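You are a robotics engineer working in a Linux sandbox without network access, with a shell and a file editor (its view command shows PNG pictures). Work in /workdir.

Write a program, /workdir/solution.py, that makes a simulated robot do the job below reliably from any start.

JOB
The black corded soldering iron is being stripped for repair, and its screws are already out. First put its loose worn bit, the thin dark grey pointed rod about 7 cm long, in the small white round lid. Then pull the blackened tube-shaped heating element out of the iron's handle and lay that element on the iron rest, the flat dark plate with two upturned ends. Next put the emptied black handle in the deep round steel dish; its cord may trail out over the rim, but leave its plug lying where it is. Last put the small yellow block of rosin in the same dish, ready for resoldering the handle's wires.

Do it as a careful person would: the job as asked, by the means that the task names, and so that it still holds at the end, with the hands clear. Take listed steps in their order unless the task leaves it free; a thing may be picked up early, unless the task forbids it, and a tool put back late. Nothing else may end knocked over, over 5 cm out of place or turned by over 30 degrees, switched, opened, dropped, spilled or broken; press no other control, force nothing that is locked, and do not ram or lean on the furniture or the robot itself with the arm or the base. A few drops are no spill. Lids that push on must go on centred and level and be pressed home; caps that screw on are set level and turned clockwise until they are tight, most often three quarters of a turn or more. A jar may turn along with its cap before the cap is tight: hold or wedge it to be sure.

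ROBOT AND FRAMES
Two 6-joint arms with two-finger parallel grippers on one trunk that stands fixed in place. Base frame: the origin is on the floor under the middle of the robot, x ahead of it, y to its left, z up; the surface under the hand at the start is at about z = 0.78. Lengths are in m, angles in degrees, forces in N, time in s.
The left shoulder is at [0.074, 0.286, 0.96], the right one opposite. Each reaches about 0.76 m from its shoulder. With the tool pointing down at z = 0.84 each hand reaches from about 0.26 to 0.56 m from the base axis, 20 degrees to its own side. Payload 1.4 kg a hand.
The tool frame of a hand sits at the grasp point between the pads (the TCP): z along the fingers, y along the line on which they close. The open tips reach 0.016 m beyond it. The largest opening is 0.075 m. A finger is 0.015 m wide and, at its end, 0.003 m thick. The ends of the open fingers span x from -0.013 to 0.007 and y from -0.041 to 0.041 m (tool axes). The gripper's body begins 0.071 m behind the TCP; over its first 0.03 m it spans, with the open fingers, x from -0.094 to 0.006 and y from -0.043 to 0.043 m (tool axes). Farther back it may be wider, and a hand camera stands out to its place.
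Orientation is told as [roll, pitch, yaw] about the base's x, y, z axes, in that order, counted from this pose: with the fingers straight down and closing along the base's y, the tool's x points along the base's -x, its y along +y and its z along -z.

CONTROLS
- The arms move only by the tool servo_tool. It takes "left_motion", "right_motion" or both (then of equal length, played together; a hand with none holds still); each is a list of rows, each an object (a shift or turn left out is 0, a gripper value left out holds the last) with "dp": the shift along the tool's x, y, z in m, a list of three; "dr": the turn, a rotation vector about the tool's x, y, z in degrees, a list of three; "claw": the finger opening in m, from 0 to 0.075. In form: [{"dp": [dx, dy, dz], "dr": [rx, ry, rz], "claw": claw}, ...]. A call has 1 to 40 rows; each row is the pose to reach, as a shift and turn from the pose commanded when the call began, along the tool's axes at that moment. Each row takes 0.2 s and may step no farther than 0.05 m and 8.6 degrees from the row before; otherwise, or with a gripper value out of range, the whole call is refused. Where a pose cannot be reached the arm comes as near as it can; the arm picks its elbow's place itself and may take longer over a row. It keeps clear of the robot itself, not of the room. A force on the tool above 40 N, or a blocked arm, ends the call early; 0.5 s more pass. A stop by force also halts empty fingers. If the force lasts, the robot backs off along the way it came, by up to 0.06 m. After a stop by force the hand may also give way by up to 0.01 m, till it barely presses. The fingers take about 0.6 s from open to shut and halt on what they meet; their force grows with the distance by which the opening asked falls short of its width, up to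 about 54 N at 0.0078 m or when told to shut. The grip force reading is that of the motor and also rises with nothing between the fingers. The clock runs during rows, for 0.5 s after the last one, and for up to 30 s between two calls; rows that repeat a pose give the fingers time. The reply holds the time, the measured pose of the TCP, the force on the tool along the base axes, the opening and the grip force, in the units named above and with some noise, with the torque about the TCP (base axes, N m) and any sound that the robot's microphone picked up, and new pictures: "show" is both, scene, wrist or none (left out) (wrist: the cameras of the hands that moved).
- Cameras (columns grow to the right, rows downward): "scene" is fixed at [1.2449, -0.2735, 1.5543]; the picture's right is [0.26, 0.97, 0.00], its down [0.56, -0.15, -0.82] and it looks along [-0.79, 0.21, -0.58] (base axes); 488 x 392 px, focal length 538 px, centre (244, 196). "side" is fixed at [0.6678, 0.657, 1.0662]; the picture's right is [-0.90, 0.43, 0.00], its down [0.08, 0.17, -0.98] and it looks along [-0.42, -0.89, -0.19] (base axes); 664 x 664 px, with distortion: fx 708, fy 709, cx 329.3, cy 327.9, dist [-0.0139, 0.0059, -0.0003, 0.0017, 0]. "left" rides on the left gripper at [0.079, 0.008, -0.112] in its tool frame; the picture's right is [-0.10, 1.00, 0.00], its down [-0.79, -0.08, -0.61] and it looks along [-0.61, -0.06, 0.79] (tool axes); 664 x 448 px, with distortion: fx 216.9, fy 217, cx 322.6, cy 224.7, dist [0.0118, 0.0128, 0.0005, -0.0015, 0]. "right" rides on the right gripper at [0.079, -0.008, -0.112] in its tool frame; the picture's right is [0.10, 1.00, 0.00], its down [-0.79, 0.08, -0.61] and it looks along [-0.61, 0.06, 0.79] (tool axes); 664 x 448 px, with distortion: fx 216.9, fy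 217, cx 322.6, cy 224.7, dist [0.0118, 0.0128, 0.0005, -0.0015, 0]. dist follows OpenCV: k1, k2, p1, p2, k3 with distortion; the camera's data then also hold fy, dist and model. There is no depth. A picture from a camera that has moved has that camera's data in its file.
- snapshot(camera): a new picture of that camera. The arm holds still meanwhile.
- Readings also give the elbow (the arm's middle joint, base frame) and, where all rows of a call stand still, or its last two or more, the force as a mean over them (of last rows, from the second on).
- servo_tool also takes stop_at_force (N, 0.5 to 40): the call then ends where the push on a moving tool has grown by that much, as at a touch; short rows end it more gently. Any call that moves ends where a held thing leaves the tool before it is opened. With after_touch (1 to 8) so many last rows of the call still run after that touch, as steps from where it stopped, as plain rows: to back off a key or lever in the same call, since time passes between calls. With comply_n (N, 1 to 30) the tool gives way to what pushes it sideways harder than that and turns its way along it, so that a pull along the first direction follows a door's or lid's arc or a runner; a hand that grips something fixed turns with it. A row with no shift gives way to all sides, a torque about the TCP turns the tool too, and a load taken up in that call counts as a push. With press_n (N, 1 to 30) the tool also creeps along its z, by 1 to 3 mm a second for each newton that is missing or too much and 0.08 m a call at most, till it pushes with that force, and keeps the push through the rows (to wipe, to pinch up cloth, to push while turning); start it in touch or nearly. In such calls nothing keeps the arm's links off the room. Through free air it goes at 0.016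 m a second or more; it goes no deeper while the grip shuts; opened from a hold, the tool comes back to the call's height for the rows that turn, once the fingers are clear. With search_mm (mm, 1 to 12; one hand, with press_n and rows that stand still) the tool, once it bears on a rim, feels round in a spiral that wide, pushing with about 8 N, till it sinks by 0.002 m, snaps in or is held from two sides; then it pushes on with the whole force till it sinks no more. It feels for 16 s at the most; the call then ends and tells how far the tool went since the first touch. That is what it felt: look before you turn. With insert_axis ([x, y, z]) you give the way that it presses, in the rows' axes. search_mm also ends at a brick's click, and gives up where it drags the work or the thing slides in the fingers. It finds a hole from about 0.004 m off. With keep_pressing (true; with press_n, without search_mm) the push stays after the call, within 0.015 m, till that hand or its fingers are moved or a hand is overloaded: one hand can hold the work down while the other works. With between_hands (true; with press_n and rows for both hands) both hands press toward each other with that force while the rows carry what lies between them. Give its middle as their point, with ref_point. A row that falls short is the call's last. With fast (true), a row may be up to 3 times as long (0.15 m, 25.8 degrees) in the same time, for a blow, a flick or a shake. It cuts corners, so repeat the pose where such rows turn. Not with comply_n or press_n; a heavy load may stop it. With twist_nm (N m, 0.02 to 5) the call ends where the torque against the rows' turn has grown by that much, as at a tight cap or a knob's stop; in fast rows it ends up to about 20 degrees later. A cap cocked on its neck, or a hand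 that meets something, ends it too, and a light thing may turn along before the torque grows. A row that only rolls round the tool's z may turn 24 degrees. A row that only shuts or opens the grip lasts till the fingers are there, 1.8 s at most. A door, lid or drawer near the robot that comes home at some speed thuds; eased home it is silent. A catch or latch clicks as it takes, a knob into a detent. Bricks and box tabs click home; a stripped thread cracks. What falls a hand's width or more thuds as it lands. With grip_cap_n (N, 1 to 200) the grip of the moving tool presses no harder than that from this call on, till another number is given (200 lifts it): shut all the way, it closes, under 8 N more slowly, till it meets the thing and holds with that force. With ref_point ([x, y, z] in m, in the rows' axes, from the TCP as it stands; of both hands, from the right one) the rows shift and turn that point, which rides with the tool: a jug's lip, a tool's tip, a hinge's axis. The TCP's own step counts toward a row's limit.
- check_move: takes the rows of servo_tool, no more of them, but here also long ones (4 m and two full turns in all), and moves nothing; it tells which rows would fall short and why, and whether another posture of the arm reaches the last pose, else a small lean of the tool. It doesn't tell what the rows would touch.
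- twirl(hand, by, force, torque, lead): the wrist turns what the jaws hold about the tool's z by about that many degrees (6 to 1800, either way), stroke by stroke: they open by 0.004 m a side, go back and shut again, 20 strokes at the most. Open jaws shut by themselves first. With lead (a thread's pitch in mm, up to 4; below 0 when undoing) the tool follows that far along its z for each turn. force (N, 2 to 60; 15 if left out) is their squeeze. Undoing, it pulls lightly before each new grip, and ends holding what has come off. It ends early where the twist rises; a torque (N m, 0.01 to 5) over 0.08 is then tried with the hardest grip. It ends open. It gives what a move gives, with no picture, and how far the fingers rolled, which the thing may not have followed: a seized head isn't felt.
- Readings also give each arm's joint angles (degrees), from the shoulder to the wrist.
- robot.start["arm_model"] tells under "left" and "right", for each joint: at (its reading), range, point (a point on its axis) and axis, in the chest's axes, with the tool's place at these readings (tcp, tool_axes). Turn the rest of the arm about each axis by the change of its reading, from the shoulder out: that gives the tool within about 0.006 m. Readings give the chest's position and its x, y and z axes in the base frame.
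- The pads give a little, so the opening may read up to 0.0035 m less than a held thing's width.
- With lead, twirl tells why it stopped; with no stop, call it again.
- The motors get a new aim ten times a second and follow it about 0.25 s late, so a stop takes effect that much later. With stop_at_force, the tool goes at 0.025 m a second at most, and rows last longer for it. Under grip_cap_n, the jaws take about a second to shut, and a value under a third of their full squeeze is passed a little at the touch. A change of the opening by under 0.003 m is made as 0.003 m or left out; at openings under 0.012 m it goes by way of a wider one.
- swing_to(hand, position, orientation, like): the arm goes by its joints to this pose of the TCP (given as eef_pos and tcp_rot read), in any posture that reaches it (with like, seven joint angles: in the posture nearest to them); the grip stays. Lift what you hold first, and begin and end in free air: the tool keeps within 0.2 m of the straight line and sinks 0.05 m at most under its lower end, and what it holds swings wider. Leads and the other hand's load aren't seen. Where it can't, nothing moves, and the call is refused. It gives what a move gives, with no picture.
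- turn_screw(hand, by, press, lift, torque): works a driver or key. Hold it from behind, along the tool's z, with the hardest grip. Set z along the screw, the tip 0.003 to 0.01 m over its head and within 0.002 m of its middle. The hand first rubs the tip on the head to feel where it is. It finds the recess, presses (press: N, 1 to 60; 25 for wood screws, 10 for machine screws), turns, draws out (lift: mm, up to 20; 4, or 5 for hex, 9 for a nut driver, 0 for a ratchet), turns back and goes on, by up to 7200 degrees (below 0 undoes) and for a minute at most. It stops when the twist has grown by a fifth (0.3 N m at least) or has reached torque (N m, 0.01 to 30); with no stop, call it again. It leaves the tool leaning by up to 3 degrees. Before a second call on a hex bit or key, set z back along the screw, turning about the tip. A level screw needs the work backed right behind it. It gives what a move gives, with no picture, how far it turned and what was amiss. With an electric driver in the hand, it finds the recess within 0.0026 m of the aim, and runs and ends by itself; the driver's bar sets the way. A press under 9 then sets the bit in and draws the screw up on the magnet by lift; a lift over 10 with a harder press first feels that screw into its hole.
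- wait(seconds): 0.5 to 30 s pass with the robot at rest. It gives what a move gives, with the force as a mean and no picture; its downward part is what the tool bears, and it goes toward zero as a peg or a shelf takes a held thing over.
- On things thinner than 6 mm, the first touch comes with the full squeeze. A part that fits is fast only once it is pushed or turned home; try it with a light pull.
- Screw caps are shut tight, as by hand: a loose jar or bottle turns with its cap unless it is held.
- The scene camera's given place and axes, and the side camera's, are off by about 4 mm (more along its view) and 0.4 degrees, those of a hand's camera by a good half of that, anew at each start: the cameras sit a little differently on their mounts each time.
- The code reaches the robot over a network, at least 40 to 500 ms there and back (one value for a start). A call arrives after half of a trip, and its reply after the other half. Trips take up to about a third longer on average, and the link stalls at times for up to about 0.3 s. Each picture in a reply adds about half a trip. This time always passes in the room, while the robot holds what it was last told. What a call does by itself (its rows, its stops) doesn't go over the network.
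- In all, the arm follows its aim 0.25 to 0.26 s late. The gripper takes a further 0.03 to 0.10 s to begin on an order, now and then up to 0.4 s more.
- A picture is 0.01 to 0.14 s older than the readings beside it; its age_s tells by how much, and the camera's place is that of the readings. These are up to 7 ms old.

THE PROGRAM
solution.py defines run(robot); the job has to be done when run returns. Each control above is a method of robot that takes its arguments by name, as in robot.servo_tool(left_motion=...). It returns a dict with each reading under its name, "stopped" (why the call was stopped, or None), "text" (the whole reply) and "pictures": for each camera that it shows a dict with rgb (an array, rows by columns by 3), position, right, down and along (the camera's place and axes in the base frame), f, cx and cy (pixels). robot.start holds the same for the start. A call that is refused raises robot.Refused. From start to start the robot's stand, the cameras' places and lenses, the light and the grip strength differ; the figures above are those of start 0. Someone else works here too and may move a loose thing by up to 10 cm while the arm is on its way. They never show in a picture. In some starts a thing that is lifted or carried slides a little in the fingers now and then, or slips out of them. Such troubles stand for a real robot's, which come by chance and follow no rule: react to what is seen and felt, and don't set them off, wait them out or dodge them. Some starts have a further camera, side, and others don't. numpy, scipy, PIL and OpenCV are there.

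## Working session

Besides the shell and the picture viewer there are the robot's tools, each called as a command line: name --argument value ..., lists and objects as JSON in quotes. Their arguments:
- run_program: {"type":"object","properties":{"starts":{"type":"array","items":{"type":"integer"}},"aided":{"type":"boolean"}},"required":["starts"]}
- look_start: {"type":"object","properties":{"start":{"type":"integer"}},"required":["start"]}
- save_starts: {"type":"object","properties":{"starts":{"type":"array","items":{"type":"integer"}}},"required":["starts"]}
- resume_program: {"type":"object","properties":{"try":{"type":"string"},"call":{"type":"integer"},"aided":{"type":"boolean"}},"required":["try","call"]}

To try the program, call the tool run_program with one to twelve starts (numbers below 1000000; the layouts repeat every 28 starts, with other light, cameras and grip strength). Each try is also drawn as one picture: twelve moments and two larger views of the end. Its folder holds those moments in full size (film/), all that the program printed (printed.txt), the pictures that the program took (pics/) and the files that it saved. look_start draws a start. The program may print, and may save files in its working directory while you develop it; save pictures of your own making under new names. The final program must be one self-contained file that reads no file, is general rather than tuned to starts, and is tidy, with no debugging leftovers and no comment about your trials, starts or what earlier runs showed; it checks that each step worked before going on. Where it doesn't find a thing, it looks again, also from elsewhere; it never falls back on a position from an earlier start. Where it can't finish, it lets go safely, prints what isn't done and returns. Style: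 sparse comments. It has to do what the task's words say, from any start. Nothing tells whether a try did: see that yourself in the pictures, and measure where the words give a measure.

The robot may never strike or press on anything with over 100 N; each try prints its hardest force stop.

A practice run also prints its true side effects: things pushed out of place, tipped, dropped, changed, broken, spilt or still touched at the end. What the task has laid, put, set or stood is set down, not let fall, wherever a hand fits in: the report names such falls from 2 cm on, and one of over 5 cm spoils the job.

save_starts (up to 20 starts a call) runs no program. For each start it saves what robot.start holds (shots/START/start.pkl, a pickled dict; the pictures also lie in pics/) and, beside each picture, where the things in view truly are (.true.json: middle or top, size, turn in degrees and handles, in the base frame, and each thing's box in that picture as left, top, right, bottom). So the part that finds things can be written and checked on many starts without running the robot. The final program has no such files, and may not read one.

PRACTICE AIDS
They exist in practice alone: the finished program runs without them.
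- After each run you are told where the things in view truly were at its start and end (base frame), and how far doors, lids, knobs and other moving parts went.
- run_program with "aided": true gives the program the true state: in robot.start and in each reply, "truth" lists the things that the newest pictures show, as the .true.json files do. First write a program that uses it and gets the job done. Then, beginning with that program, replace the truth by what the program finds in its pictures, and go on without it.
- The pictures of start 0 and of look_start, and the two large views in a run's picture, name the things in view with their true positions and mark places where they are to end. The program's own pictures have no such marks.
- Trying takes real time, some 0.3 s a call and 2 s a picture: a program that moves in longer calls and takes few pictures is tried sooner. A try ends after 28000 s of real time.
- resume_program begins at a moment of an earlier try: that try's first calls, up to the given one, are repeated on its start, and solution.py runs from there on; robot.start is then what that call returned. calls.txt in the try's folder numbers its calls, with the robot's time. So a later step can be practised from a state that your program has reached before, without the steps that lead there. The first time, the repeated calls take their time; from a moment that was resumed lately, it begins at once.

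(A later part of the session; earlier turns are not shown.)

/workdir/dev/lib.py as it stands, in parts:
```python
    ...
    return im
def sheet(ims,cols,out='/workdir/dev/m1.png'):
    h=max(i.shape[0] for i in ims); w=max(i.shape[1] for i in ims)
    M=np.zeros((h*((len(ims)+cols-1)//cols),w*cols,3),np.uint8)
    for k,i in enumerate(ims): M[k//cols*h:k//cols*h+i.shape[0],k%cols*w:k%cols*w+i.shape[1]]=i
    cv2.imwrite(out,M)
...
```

run_program --starts '[2000,2113,2226,2339,2452,2565,2678,2791,2904,3017,3130,3243]'

```text
start 2000: the program ran to its end; ended at 263 s after 191 calls; force stops 0; side effects: none; picture: runs/018_start2000/film.png
truly, at the start (base frame, m): old soldering bit middle [0.296, 0.0, 0.783], turned -90.0 degrees; cloudy tub lid middle [0.49, 0.12, 0.785], turned -90.0 degrees; soldering iron middle [0.325, -0.091, 0.796], turned 58.0 degrees; steel parts dish middle [0.53, -0.06, 0.801], turned -90.0 degrees; block of rosin middle [0.25, -0.18, 0.788], turned -90.0 degrees; iron heating element middle [0.411, -0.144, 0.803], turned 58.0 degrees; soldering iron cord middle [0.418, -0.249, 0.773]; soldering iron rest middle [0.38, 0.22, 0.8], turned -90.0 degrees; fan capacitor middle [0.626, 0.121, 0.849], turned -90.0 degrees; mains transformer middle [0.62, 0.127, 0.81], turned -79.0 degrees; new pointed soldering bit middle [0.536, 0.3, 0.783], turned -90.0 degrees
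truly, at the end (base frame, m): old soldering bit middle [0.489, 0.119, 0.787], turned -15.0 degrees; cloudy tub lid middle [0.489, 0.12, 0.785], turned -90.0 degrees; soldering iron middle [0.529, -0.067, 0.819], turned 119.0 degrees; steel parts dish middle [0.53, -0.06, 0.801], turned -90.0 degrees; block of rosin middle [0.512, -0.029, 0.802], turned -60.0 degrees; iron heating element middle [0.382, 0.22, 0.796], turned -89.0 degrees; soldering iron rest middle [0.38, 0.22, 0.8], turned -90.0 degrees; soldering iron cord middle [0.459, -0.272, 0.779]; spare heating element middle [0.528, 0.359, 0.793], turned 60.0 degrees; new pointed soldering bit middle [0.536, 0.3, 0.783], turned -90.0 degrees; stick of solder middle [0.54, 0.42, 0.782], turned -84.0 degrees; spare fuse carrier middle [0.633, 0.31, 0.787], turned -80.0 degrees; fan capacitor middle [0.626, 0.121, 0.849], turned -90.0 degrees; mains transformer middle [0.62, 0.127, 0.81], turned -79.0 degrees; amplifier bass knob middle [0.69, 0.319, 0.826], turned to -0.0 degrees (shut -135.0, open 135.0); tin of nuts middle [0.485, 0.65, 0.8], turned -90.0 degrees
truly, parts that move: amplifier treble knob turns from -135 (shut) to 135 (open) degrees: -0 at the start, -0 to -0 on the way, -0 at the end; amplifier bass knob turns from -135 (shut) to 135 (open) degrees: -0 at the start, -0 to -0 on the way, -0 at the end
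All four steps are done.

start 2113: the program ran to its end; ended at 316 s after 192 calls; force stops 0; side effects: none; picture: runs/018_start2113/film.png
truly, at the start (base frame, m): old soldering bit middle [0.346, 0.0, 0.783], turned -90.0 degrees; cloudy tub lid middle [0.54, 0.12, 0.785], turned -90.0 degrees; soldering iron middle [0.375, -0.091, 0.796], turned 58.0 degrees; steel parts dish middle [0.58, -0.06, 0.801], turned -90.0 degrees; block of rosin middle [0.3, -0.18, 0.788], turned -90.0 degrees; iron heating element middle [0.461, -0.144, 0.803], turned 58.0 degrees; soldering iron cord middle [0.468, -0.249, 0.773]; soldering iron rest middle [0.43, 0.22, 0.8], turned -90.0 degrees
truly, at the end (base frame, m): old soldering bit middle [0.539, 0.121, 0.787], turned -89.0 degrees; cloudy tub lid middle [0.538, 0.12, 0.785], turned -90.0 degrees; soldering iron middle [0.58, -0.069, 0.819], turned 108.0 degrees; steel parts dish middle [0.58, -0.06, 0.801], turned -90.0 degrees; block of rosin middle [0.567, -0.032, 0.802], turned -59.0 degrees; iron heating element middle [0.433, 0.22, 0.796], turned -90.0 degrees; soldering iron rest middle [0.43, 0.22, 0.8], turned -90.0 degrees; soldering iron cord middle [0.512, -0.27, 0.779]; spare heating element middle [0.578, 0.359, 0.793], turned 60.0 degrees; new pointed soldering bit middle [0.586, 0.3, 0.783], turned -90.0 degrees; stick of solder middle [0.59, 0.42, 0.782], turned -84.0 degrees; spare fuse carrier middle [0.683, 0.31, 0.787], turned -80.0 degrees; fan capacitor middle [0.676, 0.121, 0.849], turned -90.0 degrees
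truly, parts that move: amplifier treble knob turns from -135 (shut) to 135 (open) degrees: -0 at the start, -0 to -0 on the way, -0 at the end; amplifier bass knob turns from -135 (shut) to 135 (open) degrees: -0 at the start, -0 to -0 on the way, -0 at the end
All four steps are done.

start 2226: the program ran to its end; ended at 294 s after 202 calls; force stops 0; side effects: none; picture: runs/018_start2226/film.png
truly, at the start (base frame, m): old soldering bit middle [0.346, 0.1, 0.783], turned -90.0 degrees; cloudy tub lid middle [0.54, 0.22, 0.785], turned -90.0 degrees; soldering iron middle [0.375, 0.009, 0.796], turned 58.0 degrees; steel parts dish middle [0.58, 0.04, 0.801], turned -90.0 degrees; block of rosin middle [0.3, -0.08, 0.788], turned -90.0 degrees; iron heating element middle [0.461, -0.044, 0.803], turned 58.0 degrees; soldering iron rest middle [0.43, 0.32, 0.8], turned -90.0 degrees; soldering iron cord middle [0.468, -0.149, 0.773]; fan capacitor middle [0.676, 0.221, 0.849], turned -90.0 degrees; mains transformer middle [0.67, 0.227, 0.81], turned -79.0 degrees; new pointed soldering bit middle [0.586, 0.4, 0.783], turned -90.0 degrees
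truly, at the end (base frame, m): old soldering bit middle [0.541, 0.22, 0.787], turned -90.0 degrees; cloudy tub lid middle [0.54, 0.22, 0.785], turned -90.0 degrees; soldering iron middle [0.581, 0.03, 0.819], turned 119.0 degrees; steel parts dish middle [0.58, 0.04, 0.801], turned -90.0 degrees; block of rosin middle [0.562, 0.073, 0.802], turned -61.0 degrees; iron heating element middle [0.431, 0.319, 0.796], turned -90.0 degrees; soldering iron rest middle [0.43, 0.32, 0.8], turned -90.0 degrees; soldering iron cord middle [0.52, -0.179, 0.778]; new pointed soldering bit middle [0.586, 0.4, 0.783], turned -90.0 degrees; spare heating element middle [0.578, 0.459, 0.793], turned 60.0 degrees; stick of solder middle [0.59, 0.52, 0.782], turned -84.0 degrees; fan capacitor middle [0.676, 0.221, 0.849], turned -90.0 degrees; mains transformer middle [0.67, 0.227, 0.81], turned -79.0 degrees; spare fuse carrier middle [0.683, 0.41, 0.787], turned -80.0 degrees
truly, parts that move: amplifier treble knob turns from -135 (shut) to 135 (open) degrees: -0 at the start, -0 to -0 on the way, -0 at the end; amplifier bass knob turns from -135 (shut) to 135 (open) degrees: -0 at the start, -0 to -0 on the way, -0 at the end
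All four steps are done.

start 2339: the program ran to its end; ended at 254 s after 196 calls; force stops 0; side effects: none; picture: runs/018_start2339/film.png
truly, at the start (base frame, m): old soldering bit middle [0.346, 0.05, 0.783], turned -90.0 degrees; cloudy tub lid middle [0.54, 0.17, 0.785], turned -90.0 degrees; soldering iron middle [0.375, -0.041, 0.796], turned 58.0 degrees; steel parts dish middle [0.58, -0.01, 0.801], turned -90.0 degrees; block of rosin middle [0.3, -0.13, 0.788], turned -90.0 degrees; iron heating element middle [0.461, -0.094, 0.803], turned 58.0 degrees; soldering iron rest middle [0.43, 0.27, 0.8], turned -90.0 degrees; soldering iron cord middle [0.468, -0.199, 0.773]; fan capacitor middle [0.676, 0.171, 0.849], turned -90.0 degrees; new pointed soldering bit middle [0.586, 0.35, 0.783], turned -90.0 degrees; mains transformer middle [0.67, 0.177, 0.81], turned -79.0 degrees; spare heating element middle [0.578, 0.409, 0.793], turned 60.0 degrees
truly, at the end (base frame, m): old soldering bit middle [0.537, 0.171, 0.787], turned -90.0 degrees; cloudy tub lid middle [0.539, 0.17, 0.785], turned -90.0 degrees; soldering iron middle [0.579, -0.017, 0.819], turned 116.0 degrees; steel parts dish middle [0.58, -0.01, 0.801], turned -90.0 degrees; block of rosin middle [0.565, 0.021, 0.802], turned -60.0 degrees; iron heating element middle [0.434, 0.27, 0.796], turned -90.0 degrees; soldering iron rest middle [0.43, 0.27, 0.8], turned -90.0 degrees; soldering iron cord middle [0.513, -0.224, 0.778]; spare heating element middle [0.578, 0.409, 0.793], turned 60.0 degrees; new pointed soldering bit middle [0.586, 0.35, 0.783], turned -90.0 degrees; stick of solder middle [0.59, 0.47, 0.782], turned -84.0 degrees; fan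 capacitor middle [0.676, 0.171, 0.849], turned -90.0 degrees; spare fuse carrier middle [0.683, 0.36, 0.787], turned -80.0 degrees; mains transformer middle [0.67, 0.177, 0.81], turned -79.0 degrees
truly, parts that move: amplifier treble knob turns from -135 (shut) to 135 (open) degrees: -0 at the start, -0 to -0 on the way, -0 at the end; amplifier bass knob turns from -135 (shut) to 135 (open) degrees: -0 at the start, -0 to -0 on the way, -0 at the end; test board main switch turns from -8 (shut) to 8 (open) degrees: -8 at the start, -8 to -8 on the way, -8 at the end
All four steps are done.

start 2452: the program ran to its end; ended at 260 s after 189 calls; force stops 0; side effects: none; picture: runs/018_start2452/film.png
truly, at the start (base frame, m): old soldering bit middle [0.296, 0.0, 0.783], turned -90.0 degrees; cloudy tub lid middle [0.49, 0.12, 0.785], turned -90.0 degrees; soldering iron middle [0.325, -0.091, 0.796], turned 58.0 degrees; steel parts dish middle [0.53, -0.06, 0.801], turned -90.0 degrees; block of rosin middle [0.25, -0.18, 0.788], turned -90.0 degrees; iron heating element middle [0.411, -0.144, 0.803], turned 58.0 degrees; soldering iron cord middle [0.418, -0.249, 0.773]; soldering iron rest middle [0.38, 0.22, 0.8], turned -90.0 degrees; fan capacitor middle [0.626, 0.121, 0.849], turned -90.0 degrees; mains transformer middle [0.62, 0.127, 0.81], turned -79.0 degrees; new pointed soldering bit middle [0.536, 0.3, 0.783], turned -90.0 degrees; spare heating element middle [0.528, 0.359, 0.793], turned 60.0 degrees
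truly, at the end (base frame, m): old soldering bit middle [0.489, 0.121, 0.787], turned -90.0 degrees; cloudy tub lid middle [0.49, 0.12, 0.785], turned -90.0 degrees; soldering iron middle [0.532, -0.071, 0.819], turned 117.0 degrees; steel parts dish middle [0.53, -0.06, 0.801], turned -90.0 degrees; block of rosin middle [0.516, -0.033, 0.802], turned -60.0 degrees; iron heating element middle [0.382, 0.221, 0.796], turned -89.0 degrees; soldering iron rest middle [0.38, 0.22, 0.8], turned -90.0 degrees; soldering iron cord middle [0.473, -0.278, 0.777]; spare heating element middle [0.528, 0.359, 0.793], turned 60.0 degrees; new pointed soldering bit middle [0.536, 0.3, 0.783], turned -90.0 degrees; stick of solder middle [0.54, 0.42, 0.782], turned -84.0 degrees; spare fuse carrier middle [0.633, 0.31, 0.787], turned -80.0 degrees; fan capacitor middle [0.626, 0.121, 0.849], turned -90.0 degrees; mains transformer middle [0.62, 0.127, 0.81], turned -79.0 degrees; tin of nuts middle [0.485, 0.65, 0.8], turned -90.0 degrees; amplifier bass knob middle [0.69, 0.319, 0.826], turned to -0.0 degrees (shut -135.0, open 135.0)
truly, parts that move: amplifier treble knob turns from -135 (shut) to 135 (open) degrees: -0 at the start, -0 to -0 on the way, -0 at the end; amplifier bass knob turns from -135 (shut) to 135 (open) degrees: -0 at the start, -0 to -0 on the way, -0 at the end; amplifier volume knob turns from -135 (shut) to 135 (open) degrees: -0 at the start, -0 to -0 on the way, -0 at the end
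All four steps are done.

start 2565: the program ran to its end; ended at 274 s after 194 calls; force stops 0; side effects: none; picture: runs/018_start2565/film.png
truly, at the start (base frame, m): old soldering bit middle [0.346, 0.0, 0.783], turned -90.0 degrees; cloudy tub lid middle [0.54, 0.12, 0.785], turned -90.0 degrees; soldering iron middle [0.375, -0.091, 0.796], turned 58.0 degrees; steel parts dish middle [0.58, -0.06, 0.801], turned -90.0 degrees; block of rosin middle [0.3, -0.18, 0.788], turned -90.0 degrees; iron heating element middle [0.461, -0.144, 0.803], turned 58.0 degrees; soldering iron rest middle [0.43, 0.22, 0.8], turned -90.0 degrees; soldering iron cord middle [0.468, -0.249, 0.773]; fan capacitor middle [0.676, 0.121, 0.849], turned -90.0 degrees
truly, at the end (base frame, m): old soldering bit middle [0.54, 0.12, 0.787], turned -90.0 degrees; cloudy tub lid middle [0.539, 0.12, 0.785], turned -90.0 degrees; soldering iron middle [0.579, -0.068, 0.819], turned 107.0 degrees; steel parts dish middle [0.58, -0.06, 0.801], turned -90.0 degrees; block of rosin middle [0.572, -0.028, 0.802], turned -72.0 degrees; iron heating element middle [0.434, 0.223, 0.796], turned -89.0 degrees; soldering iron rest middle [0.43, 0.22, 0.8], turned -90.0 degrees; soldering iron cord middle [0.513, -0.269, 0.779]; spare heating element middle [0.578, 0.359, 0.793], turned 60.0 degrees; new pointed soldering bit middle [0.586, 0.3, 0.783], turned -90.0 degrees; stick of solder middle [0.59, 0.42, 0.782], turned -84.0 degrees; spare fuse carrier middle [0.683, 0.31, 0.787], turned -80.0 degrees; fan capacitor middle [0.676, 0.121, 0.849], turned -90.0 degrees; tin of nuts middle [0.535, 0.65, 0.8], turned -90.0 degrees
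truly, parts that move: amplifier treble knob turns from -135 (shut) to 135 (open) degrees: -0 at the start, -0 to -0 on the way, -0 at the end; amplifier bass knob turns from -135 (shut) to 135 (open) degrees: -0 at the start, -0 to -0 on the way, -0 at the end; test board main switch turns from -8 (shut) to 8 (open) degrees: -8 at the start, -8 to -8 on the way, -8 at the end
All four steps are done.

start 2678: the program ran to its end; ended at 314 s after 194 calls; force stops 0; side effects: none; picture: runs/018_start2678/film.png
truly, at the start (base frame, m): old soldering bit middle [0.346, 0.1, 0.783], turned -90.0 degrees; cloudy tub lid middle [0.54, 0.22, 0.785], turned -90.0 degrees; soldering iron middle [0.375, 0.009, 0.796], turned 58.0 degrees; steel parts dish middle [0.58, 0.04, 0.801], turned -90.0 degrees; block of rosin middle [0.3, -0.08, 0.788], turned -90.0 degrees; iron heating element middle [0.461, -0.044, 0.803], turned 58.0 degrees; soldering iron rest middle [0.43, 0.32, 0.8], turned -90.0 degrees; soldering iron cord middle [0.468, -0.149, 0.773]; fan capacitor middle [0.676, 0.221, 0.849], turned -90.0 degrees; mains transformer middle [0.67, 0.227, 0.81], turned -79.0 degrees; new pointed soldering bit middle [0.586, 0.4, 0.783], turned -90.0 degrees
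truly, at the end (base frame, m): old soldering bit middle [0.54, 0.22, 0.787], turned -90.0 degrees; cloudy tub lid middle [0.54, 0.22, 0.785], turned -90.0 degrees; soldering iron middle [0.58, 0.031, 0.819], turned 111.0 degrees; steel parts dish middle [0.58, 0.04, 0.801], turned -90.0 degrees; block of rosin middle [0.569, 0.068, 0.802], turned -66.0 degrees; iron heating element middle [0.434, 0.322, 0.796], turned -90.0 degrees; soldering iron rest middle [0.43, 0.32, 0.8], turned -90.0 degrees; soldering iron cord middle [0.513, -0.172, 0.779]; new pointed soldering bit middle [0.586, 0.4, 0.783], turned -90.0 degrees; spare heating element middle [0.578, 0.459, 0.793], turned 60.0 degrees; stick of solder middle [0.59, 0.52, 0.782], turned -84.0 degrees; fan capacitor middle [0.676, 0.221, 0.849], turned -90.0 degrees; mains transformer middle [0.67, 0.227, 0.81], turned -79.0 degrees; spare fuse carrier middle [0.683, 0.41, 0.787], turned -80.0 degrees
truly, parts that move: amplifier treble knob turns from -135 (shut) to 135 (open) degrees: -0 at the start, -0 to -0 on the way, -0 at the end; amplifier bass knob turns from -135 (shut) to 135 (open) degrees: -0 at the start, -0 to -0 on the way, -0 at the end; test board main switch turns from -8 (shut) to 8 (open) degrees: -8 at the start, -8 to -8 on the way, -8 at the end
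All four steps are done.

start 2791: the program ran to its end; ended at 278 s after 194 calls; force stops 0; side effects: none; picture: runs/018_start2791/film.png
truly, at the start (base frame, m): old soldering bit middle [0.346, 0.05, 0.783], turned -90.0 degrees; cloudy tub lid middle [0.54, 0.17, 0.785], turned -90.0 degrees; soldering iron middle [0.375, -0.041, 0.796], turned 58.0 degrees; steel parts dish middle [0.58, -0.01, 0.801], turned -90.0 degrees; block of rosin middle [0.3, -0.13, 0.788], turned -90.0 degrees; iron heating element middle [0.461, -0.094, 0.803], turned 58.0 degrees; soldering iron rest middle [0.43, 0.27, 0.8], turned -90.0 degrees; soldering iron cord middle [0.468, -0.199, 0.773]; fan capacitor middle [0.676, 0.171, 0.849], turned -90.0 degrees; new pointed soldering bit middle [0.586, 0.35, 0.783], turned -90.0 degrees; mains transformer middle [0.67, 0.177, 0.81], turned -79.0 degrees; spare heating element middle [0.578, 0.409, 0.793], turned 60.0 degrees
truly, at the end (base frame, m): old soldering bit middle [0.541, 0.17, 0.787], turned -90.0 degrees; cloudy tub lid middle [0.54, 0.17, 0.785], turned -90.0 degrees; soldering iron middle [0.578, -0.014, 0.819], turned 113.0 degrees; steel parts dish middle [0.58, -0.01, 0.801], turned -90.0 degrees; block of rosin middle [0.558, 0.022, 0.802], turned -55.0 degrees; iron heating element middle [0.432, 0.272, 0.796], turned -88.0 degrees; soldering iron rest middle [0.43, 0.27, 0.8], turned -90.0 degrees; soldering iron cord middle [0.514, -0.222, 0.779]; spare heating element middle [0.578, 0.409, 0.793], turned 60.0 degrees; new pointed soldering bit middle [0.586, 0.35, 0.783], turned -90.0 degrees; stick of solder middle [0.59, 0.47, 0.782], turned -84.0 degrees; fan capacitor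 middle [0.676, 0.171, 0.849], turned -90.0 degrees; spare fuse carrier middle [0.683, 0.36, 0.787], turned -80.0 degrees; mains transformer middle [0.67, 0.177, 0.81], turned -79.0 degrees
truly, parts that move: amplifier treble knob turns from -135 (shut) to 135 (open) degrees: -0 at the start, -0 to -0 on the way, -0 at the end; amplifier bass knob turns from -135 (shut) to 135 (open) degrees: -0 at the start, -0 to -0 on the way, -0 at the end; test board main switch turns from -8 (shut) to 8 (open) degrees: -8 at the start, -8 to -8 on the way, -8 at the end
All four steps are done.

start 2904: the program ran to its end; ended at 377 s after 252 calls; force stops 0; side effects: none; picture: runs/018_start2904/film.png
truly, at the start (base frame, m): old soldering bit middle [0.296, 0.0, 0.783], turned -90.0 degrees; cloudy tub lid middle [0.49, 0.12, 0.785], turned -90.0 degrees; soldering iron middle [0.325, -0.091, 0.796], turned 58.0 degrees; steel parts dish middle [0.53, -0.06, 0.801], turned -90.0 degrees; block of rosin middle [0.25, -0.18, 0.788], turned -90.0 degrees; iron heating element middle [0.411, -0.144, 0.803], turned 58.0 degrees; soldering iron cord middle [0.418, -0.249, 0.773]; soldering iron rest middle [0.38, 0.22, 0.8], turned -90.0 degrees; fan capacitor middle [0.626, 0.121, 0.849], turned -90.0 degrees; mains transformer middle [0.62, 0.127, 0.81], turned -79.0 degrees; new pointed soldering bit middle [0.536, 0.3, 0.783], turned -90.0 degrees; old toothbrush middle [0.686, -0.224, 0.787], turned -68.0 degrees
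truly, at the end (base frame, m): old soldering bit middle [0.49, 0.12, 0.787], turned -45.0 degrees; cloudy tub lid middle [0.49, 0.12, 0.785], turned -90.0 degrees; soldering iron middle [0.529, -0.067, 0.819], turned 116.0 degrees; steel parts dish middle [0.53, -0.06, 0.801], turned -90.0 degrees; block of rosin middle [0.502, -0.035, 0.802], turned 138.0 degrees; iron heating element middle [0.383, 0.219, 0.796], turned -87.0 degrees; soldering iron rest middle [0.38, 0.22, 0.8], turned -90.0 degrees; soldering iron cord middle [0.46, -0.272, 0.779]; spare heating element middle [0.528, 0.359, 0.793], turned 60.0 degrees; new pointed soldering bit middle [0.536, 0.3, 0.783], turned -90.0 degrees; stick of solder middle [0.54, 0.42, 0.782], turned -84.0 degrees; spare fuse carrier middle [0.633, 0.31, 0.787], turned -80.0 degrees; fan capacitor middle [0.626, 0.121, 0.849], turned -90.0 degrees; mains transformer middle [0.62, 0.127, 0.81], turned -79.0 degrees; amplifier bass knob middle [0.69, 0.319, 0.826], turned to -0.0 degrees (shut -135.0, open 135.0); tin of nuts middle [0.485, 0.65, 0.8], turned -90.0 degrees
truly, parts that move: amplifier treble knob turns from -135 (shut) to 135 (open) degrees: -0 at the start, -0 to -0 on the way, -0 at the end; amplifier bass knob turns from -135 (shut) to 135 (open) degrees: -0 at the start, -0 to -0 on the way, -0 at the end
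Setback: the handle slipped out of the right hand.
Setback: the left arm fell short of its goal.
All four steps are done.

start 3017: the program ran to its end; ended at 265 s after 193 calls; force stops 0; side effects: none; picture: runs/018_start3017/film.png
truly, at the start (base frame, m): old soldering bit middle [0.346, 0.0, 0.783], turned -90.0 degrees; cloudy tub lid middle [0.54, 0.12, 0.785], turned -90.0 degrees; soldering iron middle [0.375, -0.091, 0.796], turned 58.0 degrees; steel parts dish middle [0.58, -0.06, 0.801], turned -90.0 degrees; block of rosin middle [0.3, -0.18, 0.788], turned -90.0 degrees; iron heating element middle [0.461, -0.144, 0.803], turned 58.0 degrees; soldering iron cord middle [0.468, -0.249, 0.773]; soldering iron rest middle [0.43, 0.22, 0.8], turned -90.0 degrees; fan capacitor middle [0.676, 0.121, 0.849], turned -90.0 degrees; new pointed soldering bit middle [0.586, 0.3, 0.783], turned -90.0 degrees
truly, at the end (base frame, m): old soldering bit middle [0.539, 0.12, 0.787], turned -90.0 degrees; cloudy tub lid middle [0.54, 0.12, 0.785], turned -90.0 degrees; soldering iron middle [0.579, -0.067, 0.819], turned 110.0 degrees; steel parts dish middle [0.58, -0.06, 0.801], turned -90.0 degrees; block of rosin middle [0.569, -0.026, 0.802], turned -72.0 degrees; iron heating element middle [0.432, 0.221, 0.796], turned -89.0 degrees; soldering iron rest middle [0.43, 0.22, 0.8], turned -90.0 degrees; soldering iron cord middle [0.514, -0.271, 0.779]; spare heating element middle [0.578, 0.359, 0.793], turned 60.0 degrees; new pointed soldering bit middle [0.586, 0.3, 0.783], turned -90.0 degrees; stick of solder middle [0.59, 0.42, 0.782], turned -84.0 degrees; spare fuse carrier middle [0.683, 0.31, 0.787], turned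 -80.0 degrees; fan capacitor middle [0.676, 0.121, 0.849], turned -90.0 degrees; tin of nuts middle [0.535, 0.65, 0.8], turned -90.0 degrees
truly, parts that move: amplifier treble knob turns from -135 (shut) to 135 (open) degrees: -0 at the start, -0 to -0 on the way, -0 at the end; amplifier bass knob turns from -135 (shut) to 135 (open) degrees: -0 at the start, -0 to -0 on the way, -0 at the end
All four steps are done.

start 3130: the program ran to its end; ended at 260 s after 187 calls; force stops 0; side effects: none; picture: runs/018_start3130/film.png
truly, at the start (base frame, m): old soldering bit middle [0.346, 0.1, 0.783], turned -90.0 degrees; cloudy tub lid middle [0.54, 0.22, 0.785], turned -90.0 degrees; soldering iron middle [0.375, 0.009, 0.796], turned 58.0 degrees; steel parts dish middle [0.58, 0.04, 0.801], turned -90.0 degrees; block of rosin middle [0.3, -0.08, 0.788], turned -90.0 degrees; iron heating element middle [0.461, -0.044, 0.803], turned 58.0 degrees; soldering iron rest middle [0.43, 0.32, 0.8], turned -90.0 degrees; soldering iron cord middle [0.468, -0.149, 0.773]; fan capacitor middle [0.676, 0.221, 0.849], turned -90.0 degrees; new pointed soldering bit middle [0.586, 0.4, 0.783], turned -90.0 degrees; mains transformer middle [0.67, 0.227, 0.81], turned -79.0 degrees
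truly, at the end (base frame, m): old soldering bit middle [0.539, 0.221, 0.787], turned -90.0 degrees; cloudy tub lid middle [0.54, 0.22, 0.785], turned -90.0 degrees; soldering iron middle [0.58, 0.031, 0.819], turned 111.0 degrees; steel parts dish middle [0.58, 0.04, 0.801], turned -90.0 degrees; block of rosin middle [0.565, 0.073, 0.802], turned -67.0 degrees; iron heating element middle [0.431, 0.32, 0.796], turned -90.0 degrees; soldering iron rest middle [0.43, 0.32, 0.8], turned -90.0 degrees; soldering iron cord middle [0.514, -0.173, 0.779]; new pointed soldering bit middle [0.586, 0.4, 0.783], turned -90.0 degrees; spare heating element middle [0.578, 0.459, 0.793], turned 60.0 degrees; stick of solder middle [0.59, 0.52, 0.782], turned -84.0 degrees; fan capacitor middle [0.676, 0.221, 0.849], turned -90.0 degrees; mains transformer middle [0.67, 0.227, 0.81], turned -79.0 degrees; spare fuse carrier middle [0.683, 0.41, 0.787], turned -80.0 degrees
truly, parts that move: amplifier treble knob turns from -135 (shut) to 135 (open) degrees: -0 at the start, -0 to -0 on the way, -0 at the end; amplifier bass knob turns from -135 (shut) to 135 (open) degrees: -0 at the start, -0 to -0 on the way, -0 at the end
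All four steps are done.

start 3243: the program ran to its end; ended at 341 s after 229 calls; force stops 0; side effects: none; picture: runs/018_start3243/film.png
truly, at the start (base frame, m): old soldering bit middle [0.346, 0.05, 0.783], turned -90.0 degrees; cloudy tub lid middle [0.54, 0.17, 0.785], turned -90.0 degrees; soldering iron middle [0.375, -0.041, 0.796], turned 58.0 degrees; steel parts dish middle [0.58, -0.01, 0.801], turned -90.0 degrees; block of rosin middle [0.3, -0.13, 0.788], turned -90.0 degrees; iron heating element middle [0.461, -0.094, 0.803], turned 58.0 degrees; soldering iron cord middle [0.468, -0.199, 0.773]; soldering iron rest middle [0.43, 0.27, 0.8], turned -90.0 degrees
truly, at the end (base frame, m): old soldering bit middle [0.538, 0.171, 0.787], turned -90.0 degrees; cloudy tub lid middle [0.538, 0.17, 0.785], turned -90.0 degrees; soldering iron middle [0.579, -0.02, 0.819], turned 108.0 degrees; steel parts dish middle [0.579, -0.011, 0.801], turned -90.0 degrees; block of rosin middle [0.57, 0.023, 0.802], turned -72.0 degrees; iron heating element middle [0.433, 0.272, 0.796], turned -89.0 degrees; soldering iron rest middle [0.43, 0.27, 0.8], turned -90.0 degrees; soldering iron cord middle [0.513, -0.221, 0.779]; spare heating element middle [0.578, 0.409, 0.793], turned 60.0 degrees; new pointed soldering bit middle [0.586, 0.35, 0.783], turned -90.0 degrees; stick of solder middle [0.59, 0.47, 0.782], turned -84.0 degrees; fan capacitor middle [0.676, 0.171, 0.849], turned -90.0 degrees; spare fuse carrier middle [0.683, 0.36, 0.787], turned -80.0 degrees; mains transformer middle [0.67, 0.177, 0.81], turned -79.0 degrees
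truly, parts that move: amplifier treble knob turns from -135 (shut) to 135 (open) degrees: -0 at the start, -0 to -0 on the way, -0 at the end; amplifier bass knob turns from -135 (shut) to 135 (open) degrees: -0 at the start, -0 to -0 on the way, -0 at the end; amplifier volume knob turns from -135 (shut) to 135 (open) degrees: -0 at the start, -0 to -0 on the way, -0 at the end; test bulb switch turns from -11 (shut) to 11 (open) degrees: -11 at the start, -11 to -11 on the way, -11 at the end; test board main switch turns from -8 (shut) to 8 (open) degrees: -8 at the start, -8 to -8 on the way, -8 at the end
Setback: the fingers did not close on the rosin.
All four steps are done.
```

View /workdir/runs/018_start2904/film.png

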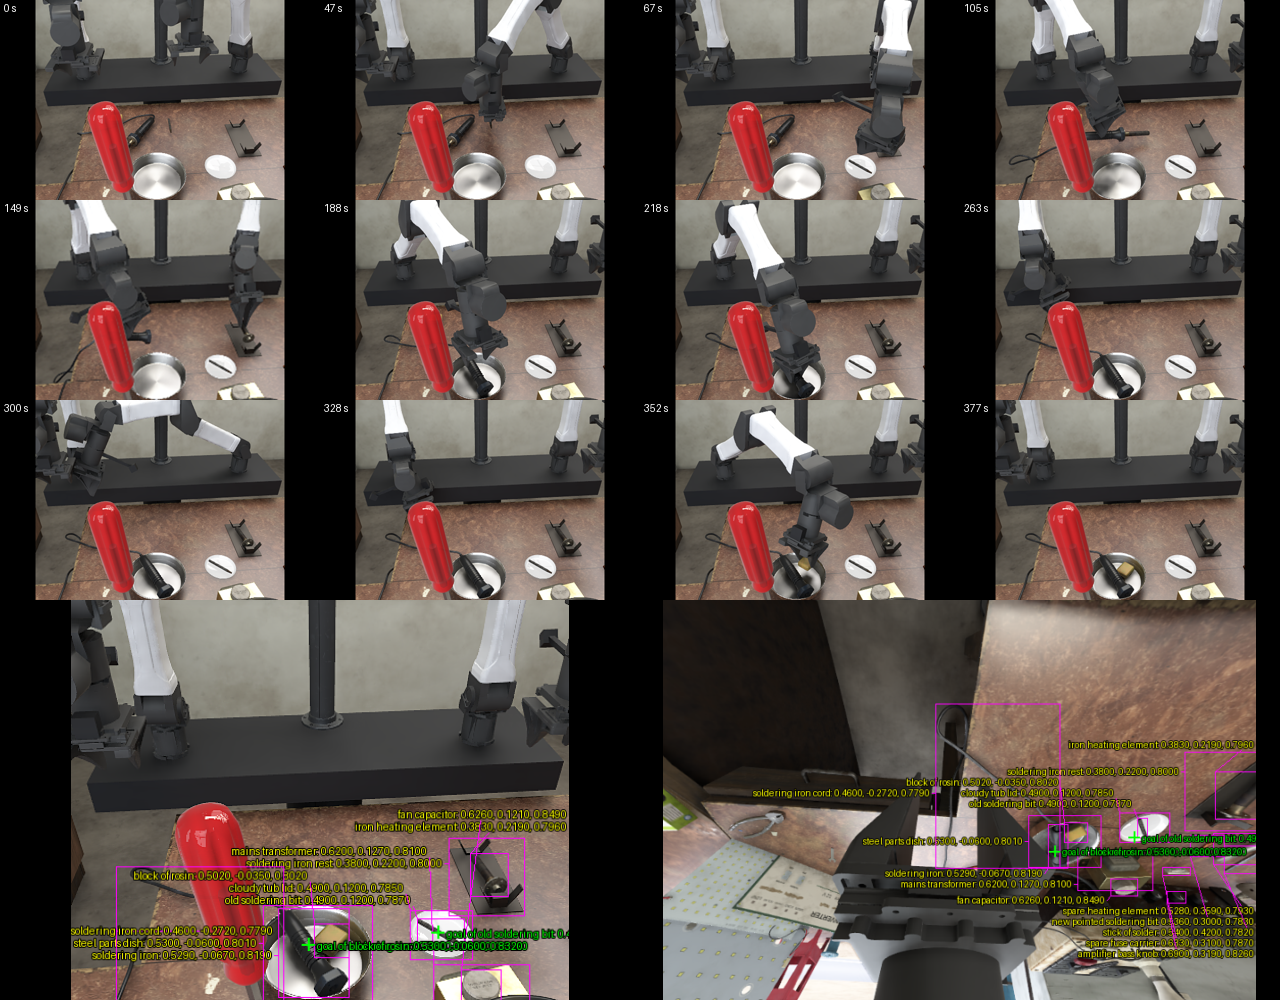

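View /workdir/runs/018_start3243/film.png

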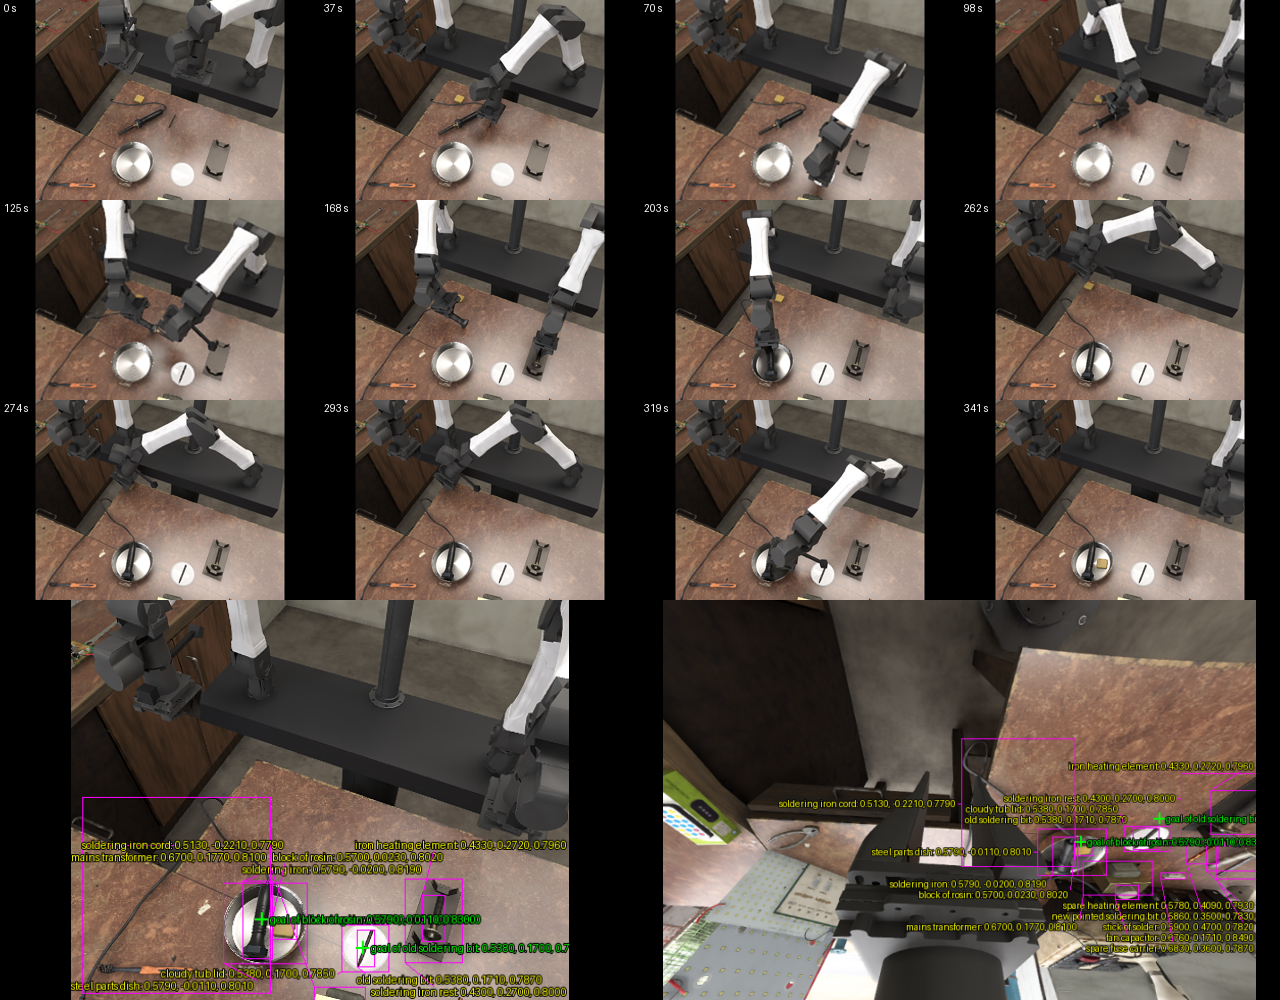

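```bash
cd /workdir; ls runs/018_start2904 runs/018_start2904/film; cat runs/018_start2904/printed.txt; cut -c1-170 runs/018_start2904/calls.txt | sed -n '120,135p'; ls runs/018_start2904/pics | wc -l; wc -l solution.py; tail -12 solution.py
```

```text
runs/018_start2904:
calls.txt
film
film.png
pics
printed.txt
solution.py

runs/018_start2904/film:
00_0s.png
01_47s.png
02_67s.png
03_105s.png
04_149s.png
05_188s.png
06_218s.png
07_263s.png
08_300s.png
09_328s.png
10_352s.png
11_377s.png
Setback: the handle slipped out of the right hand.
Setback: the left arm fell short of its goal.
All four steps are done.
120 175.8 s servo_tool
121 176.3 s snapshot
122 176.4 s snapshot
123 178.5 s servo_tool
124 179.3 s servo_tool
125 180.3 s servo_tool
126 181.3 s snapshot
127 181.4 s snapshot
128 186.3 s servo_tool
129 187.3 s servo_tool
130 187.9 s snapshot
131 188.0 s snapshot
132 190.4 s servo_tool
133 191.3 s servo_tool
134 191.8 s snapshot
135 191.9 s snapshot
310
1632 solution.py
                print(f"Setback: {trouble}.")


def run(robot):
    job = Job(robot)
    try:
        job.work()
    except (Setback, robot.Refused) as trouble:
        print(f"Giving up: {trouble}.")
    job.wind_up()
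    undone = [text for shape, text in STEPS.items() if shape not in job.done]
    print(f"Not done: {'; '.join(undone)}." if undone else "All four steps are done.")
```

```bash
cd /workdir; cat dev/mont.py | head -30; ls runs/018_start2904/pics | sed -n '200,262p' | tr '\n' ' '; echo; ls runs/018_start3243/pics | sed -n '1,6p' | tr '\n' ' '; echo; sed -n '185,215p' runs/018_start2904/calls.txt | tr '\n' ';'; echo; sed -n '165,205p' runs/018_start3243/calls.txt | tr '\n' ';'; cat dev/debug_tail.py | head -120
```

```text
import pickle,cv2,numpy as np,sys
cam=sys.argv[1]; ss=[int(a) for a in sys.argv[4:]]; cols=int(sys.argv[2]); out=sys.argv[3]
ims=[]
for s in ss:
    d=pickle.load(open(f'shots/{s}/start.pkl','rb'))
    im=d['pictures'][cam]['rgb'][:,:,::-1].copy()
    cv2.putText(im,str(s),(5,20),0,0.7,(0,255,255),2); ims.append(im)
h=max(i.shape[0] for i in ims); w=max(i.shape[1] for i in ims)
M=np.zeros((h*((len(ims)+cols-1)//cols),w*cols,3),np.uint8)
for k,i in enumerate(ims): M[k//cols*h:k//cols*h+i.shape[0],k%cols*w:k%cols*w+i.shape[1]]=i
cv2.imwrite(out,M)
169_right.png 170_scene.json 170_scene.png 171_side.json 171_side.png 175_right.json 175_right.png 176_scene.json 176_scene.png 177_side.json 177_side.png 183_right.json 183_right.png 184_scene.json 184_scene.png 185_side.json 185_side.png 189_left.json 189_left.png 190_scene.json 190_scene.png 191_side.json 191_side.png 195_right.json 195_right.png 196_scene.json 196_scene.png 197_side.json 197_side.png 200_right.json 200_right.png 201_scene.json 201_scene.png 202_side.json 202_side.png 205_right.json 205_right.png 206_scene.json 206_scene.png 207_side.json 207_side.png 213_left.json 213_left.png 214_scene.json 214_scene.png 215_side.json 215_side.png 219_left.json 219_left.png 219_right.json 219_right.png 220_scene.json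 220_scene.png 221_side.json 221_side.png 226_right.json 226_right.png 227_scene.json 227_scene.png 228_side.json 228_side.png 230_right.json 230_right.png 
000_left.json 000_left.png 000_right.json 000_right.png 000_scene.json 000_scene.png 
185 263.4 s snapshot;186 263.5 s snapshot;187 265.8 s servo_tool;188 266.6 s servo_tool;189 267.6 s servo_tool;190 268.2 s snapshot;191 268.4 s snapshot;192 271.8 s servo_tool;193 279.0 s servo_tool;194 287.6 s servo_tool;195 290.6 s servo_tool;196 291.6 s servo_tool;197 292.2 s snapshot;198 292.3 s snapshot;199 293.8 s servo_tool;200 294.6 s servo_tool;201 298.2 s servo_tool;202 299.2 s servo_tool;203 300.1 s snapshot;204 300.2 s snapshot;205 309.8 s servo_tool;206 312.2 s servo_tool;207 319.0 s servo_tool;208 320.0 s servo_tool;209 320.5 s snapshot;210 320.6 s snapshot;211 322.9 s servo_tool;212 323.9 s servo_tool;213 324.4 s snapshot;214 324.6 s snapshot;215 326.3 s servo_tool;
165 252.8 s servo_tool;166 254.2 s servo_tool;167 255.1 s servo_tool;168 256.6 s servo_tool;169 259.3 s servo_tool;170 260.5 s servo_tool;171 261.8 s snapshot;172 262.1 s snapshot;173 264.1 s servo_tool;174 265.2 s servo_tool;175 266.0 s snapshot;176 266.3 s snapshot;177 268.9 s servo_tool;178 270.0 s servo_tool;179 270.7 s snapshot;180 271.1 s snapshot;181 272.6 s servo_tool;182 273.8 s servo_tool;183 274.5 s snapshot;184 274.8 s snapshot;185 278.4 s servo_tool;186 281.2 s servo_tool;187 282.3 s servo_tool;188 283.1 s snapshot;189 283.4 s snapshot;190 284.9 s servo_tool;191 287.0 s servo_tool;192 288.1 s servo_tool;193 288.9 s snapshot;194 289.2 s snapshot;195 290.7 s servo_tool;196 292.0 s servo_tool;197 292.9 s snapshot;198 293.2 s snapshot;199 294.7 s servo_tool;200 296.0 s servo_tool;201 298.2 s servo_tool;202 299.3 s servo_tool;203 300.1 s snapshot;204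 300.4 s snapshot;205 308.7 s servo_tool;

# ================= development only =================
import pickle, traceback, time
np.set_printoptions(suppress=True, linewidth=200, precision=1, legacy='1.25')
_LOG, _VIEWS, _TRUTH = [], [], {}
import builtins
_OUT = []
def print(*a):
    line = ' '.join(str(x) for x in a); _OUT.append(line)
    if line.startswith(('Setback', 'Giving', 'Not done', 'All four', 'Traceback', 'cpu', 'DRILL')): builtins.print(line)
_NAMES = {'bit': 'old soldering bit', 'iron': 'soldering iron', 'handle': 'soldering iron', 'element': 'iron heating element',
          'rosin': 'block of rosin', 'lid': 'cloudy tub lid', 'dish': 'steel parts dish', 'rest': 'soldering iron rest'}


def _strip(r):
    r = dict(r)
    if 'pictures' in r:
        r['pictures'] = {c: {k: v for k, v in p.items() if k != 'rgb'} for c, p in r['pictures'].items()}
    return r


_GOAL = {}
def _miss(h, r):
    g = _GOAL.pop(h, None)
    return '' if g is None else f" miss={(np.array(r[h + '_eef_pos']) - g) * 1000}"


_play = Rig.play
def _played(rig, joints, *a, **k):
    for hand, q in joints.items(): _GOAL[hand.name] = hand.chain.forward(q[-1])[0][0, :3, 3]
    return _play(rig, joints, *a, **k)
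Rig.play = _played


class _Proxy:
    def __init__(self, robot):
        self._r, self.start, self.Refused, self.n = robot, robot.start, robot.Refused, 0
        _LOG.append(('start', {}, _strip(robot.start)))
        for t in robot.start.get('truth') or []: _TRUTH[t['name']] = t

    def __getattr__(self, name):
        def call(**k):
            self.n += 1
            r = getattr(self._r, name)(**k)
            _LOG.append((name, k, _strip(r)))
            for t in r.get('truth') or []: _TRUTH[t['name']] = t
            if r.get('stopped'): print('STOPPED', r['stopped'])
            if name == 'servo_tool' and (k.get('show') != 'wrist' or r.get('heard')):
                for h in SIDES:
                    if h + '_motion' in k:
                        rows = k[h + '_motion']
                        print(f"   [{self.n}] t={r['time_s']} {h} rows={len(rows)} pos={np.array(r[h + '_eef_pos']) * 1000} rot={r[h + '_tcp_rot']} F={r[h + '_contact_force']} w={r[h + '_grip_width'] * 1000:.1f} {r['stopped'] or ''}{_miss(h, r)}",
                              *[f"{kk}={v}" for kk, v in r.items() if 'sound' in kk or 'heard' in kk], *[f"{kk}={v}" for kk, v in k.items() if 'motion' not in kk and kk != 'show'])
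            return r
        return call


def _wrap(cls, name, after):
    inner = getattr(cls, name)
    def outer(self, *a, **k):
        out = inner(self, *a, **k)
        after(self, out, *a, **k)
        return out
    setattr(cls, name, outer)


_SCORES = {}
_fit = fit
def fit(shape, *a, **k):
    out = _fit(shape, *a, **k)
    _SCORES.setdefault(shape.name, []).append(round(float(out[1]), 2))
    return out


def _err(name, pose):
    t = _TRUTH.get(_NAMES[name])
    e = '' if not t else f" err={(pose[:3, 3] - t['centre'])[:2 if name in ('lid', 'dish', 'rest') else 3] * 1000}"
    return f"{name} {pose[:3, 3] * 1000} h={heading(pose):.0f} s={np.degrees(np.arcsin(pose[2, 0])):.0f}{e} {_SCORES.get(name, [])[:7]}"


_SHOWN = {}
def _state(job, out, *a, **k):
    sc_ = job.scene
    for s, p in sc_.poses.items():
        sc = _SCORES.get(s.name, [1])
        if s not in _SHOWN or apart(_SHOWN[s], p)[0] > 0.0015 or s in sc_.unsure or 0 < sc[0] < s.sure:
            print('      ', _err(s.name, p), 'UNSURE' if s in sc_.unsure else '')
            _SHOWN[s] = p
    for h in job.hands:
        if h.holding:
            _SHOWN.pop(h.holding, None)
            if h.holding.name in _SCORES: print('       HELD', _err(h.holding.name, h.load), 'in_hand', h.in_hand[:3, 3] * 1000, f'{np.degrees(np.arcsin(h.in_hand[2, 0])):.1f}')
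    _LOG.append(('state', job.rig.robot.n, {'poses': {s.name: p for s, p in sc_.poses.items()}, 'truth': dict(_TRUTH), 'scores': dict(_SCORES),
                 'held': {h.holding.name: h.load for h in job.hands if h.holding}}))
    _SCORES.clear()


def _viewed(rig, view, camera, picture):
    view.n = rig.robot.n
    _VIEWS.append(dict(n=view.n, camera=camera, pose=view.pose, hands={h.name: (h.pose, h.opening) for h in rig.hands.values()}))
    view.record = _VIEWS[-1]


_locate = Rig.locate
def _located(rig, view):
    hand = rig.hands[view.camera]; before = hand.pose
    _locate(rig, view)
    view.record.update(pose=view.pose, located=view.located); view.record['hands'][hand.name] = (hand.pose, hand.opening)
    print(f"     look[{view.n}] {hand.name} {'' if view.located else 'UNLOCATED '}shift={twist_between(before, hand.pose)[:3] * 1000} {apart(before, hand.pose)[1]:.1f}deg keys={len(rig.keyframes)}")
    return view


def _mapped(rig, out, views):
    for v in views: v.record.update(pose=v.pose, located=v.located)
    print('map', ' '.join(v.camera + ('' if v.located else '-UNLOCATED') for v in views), [(h.name, np.degrees(h.offset)) for h in rig.hands.values()])


def _announce(name):
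    inner = getattr(Job, name)
```

```bash
cd /workdir; ls runs/018_start3243/pics/*.png | xargs -n1 basename | sed -n '118,165p' | tr '\n' ' '; python3 - <<'EOF'
import cv2, numpy as np, glob, os
def mont(files, out, cols, w=420, h=300):
    M = np.zeros((h*((len(files)+cols-1)//cols), w*cols, 3), np.uint8)
    for k, f in enumerate(files):
        im = cv2.imread(f); s = min(w/im.shape[1], h/im.shape[0]); im = cv2.resize(im, None, fx=s, fy=s, interpolation=cv2.INTER_AREA)
        cv2.putText(im, os.path.basename(f), (5, 18), 0, 0.55, (0, 255, 255), 1)
        M[k//cols*h:k//cols*h+im.shape[0], k%cols*w:k%cols*w+im.shape[1]] = im
    cv2.imwrite(out, M)
p = 'runs/018_start2904/pics/'
mont([p+n+'.png' for n in '195_right 205_right 213_left 214_scene 215_side 219_left 220_scene 221_side 226_right'.split()], 'dev/m1.png', 3)
EOF
```

```text
210_left.png 211_scene.png 212_side.png 214_left.png 215_scene.png 216_side.png 220_left.png 221_scene.png 222_side.png 224_left.png 225_scene.png 226_side.png 228_left.png 229_scene.png 230_side.png 232_left.png 233_scene.png 234_side.png 241_left.png 242_scene.png 243_side.png 245_left.png 245_right.png 246_scene.png 247_side.png 
```

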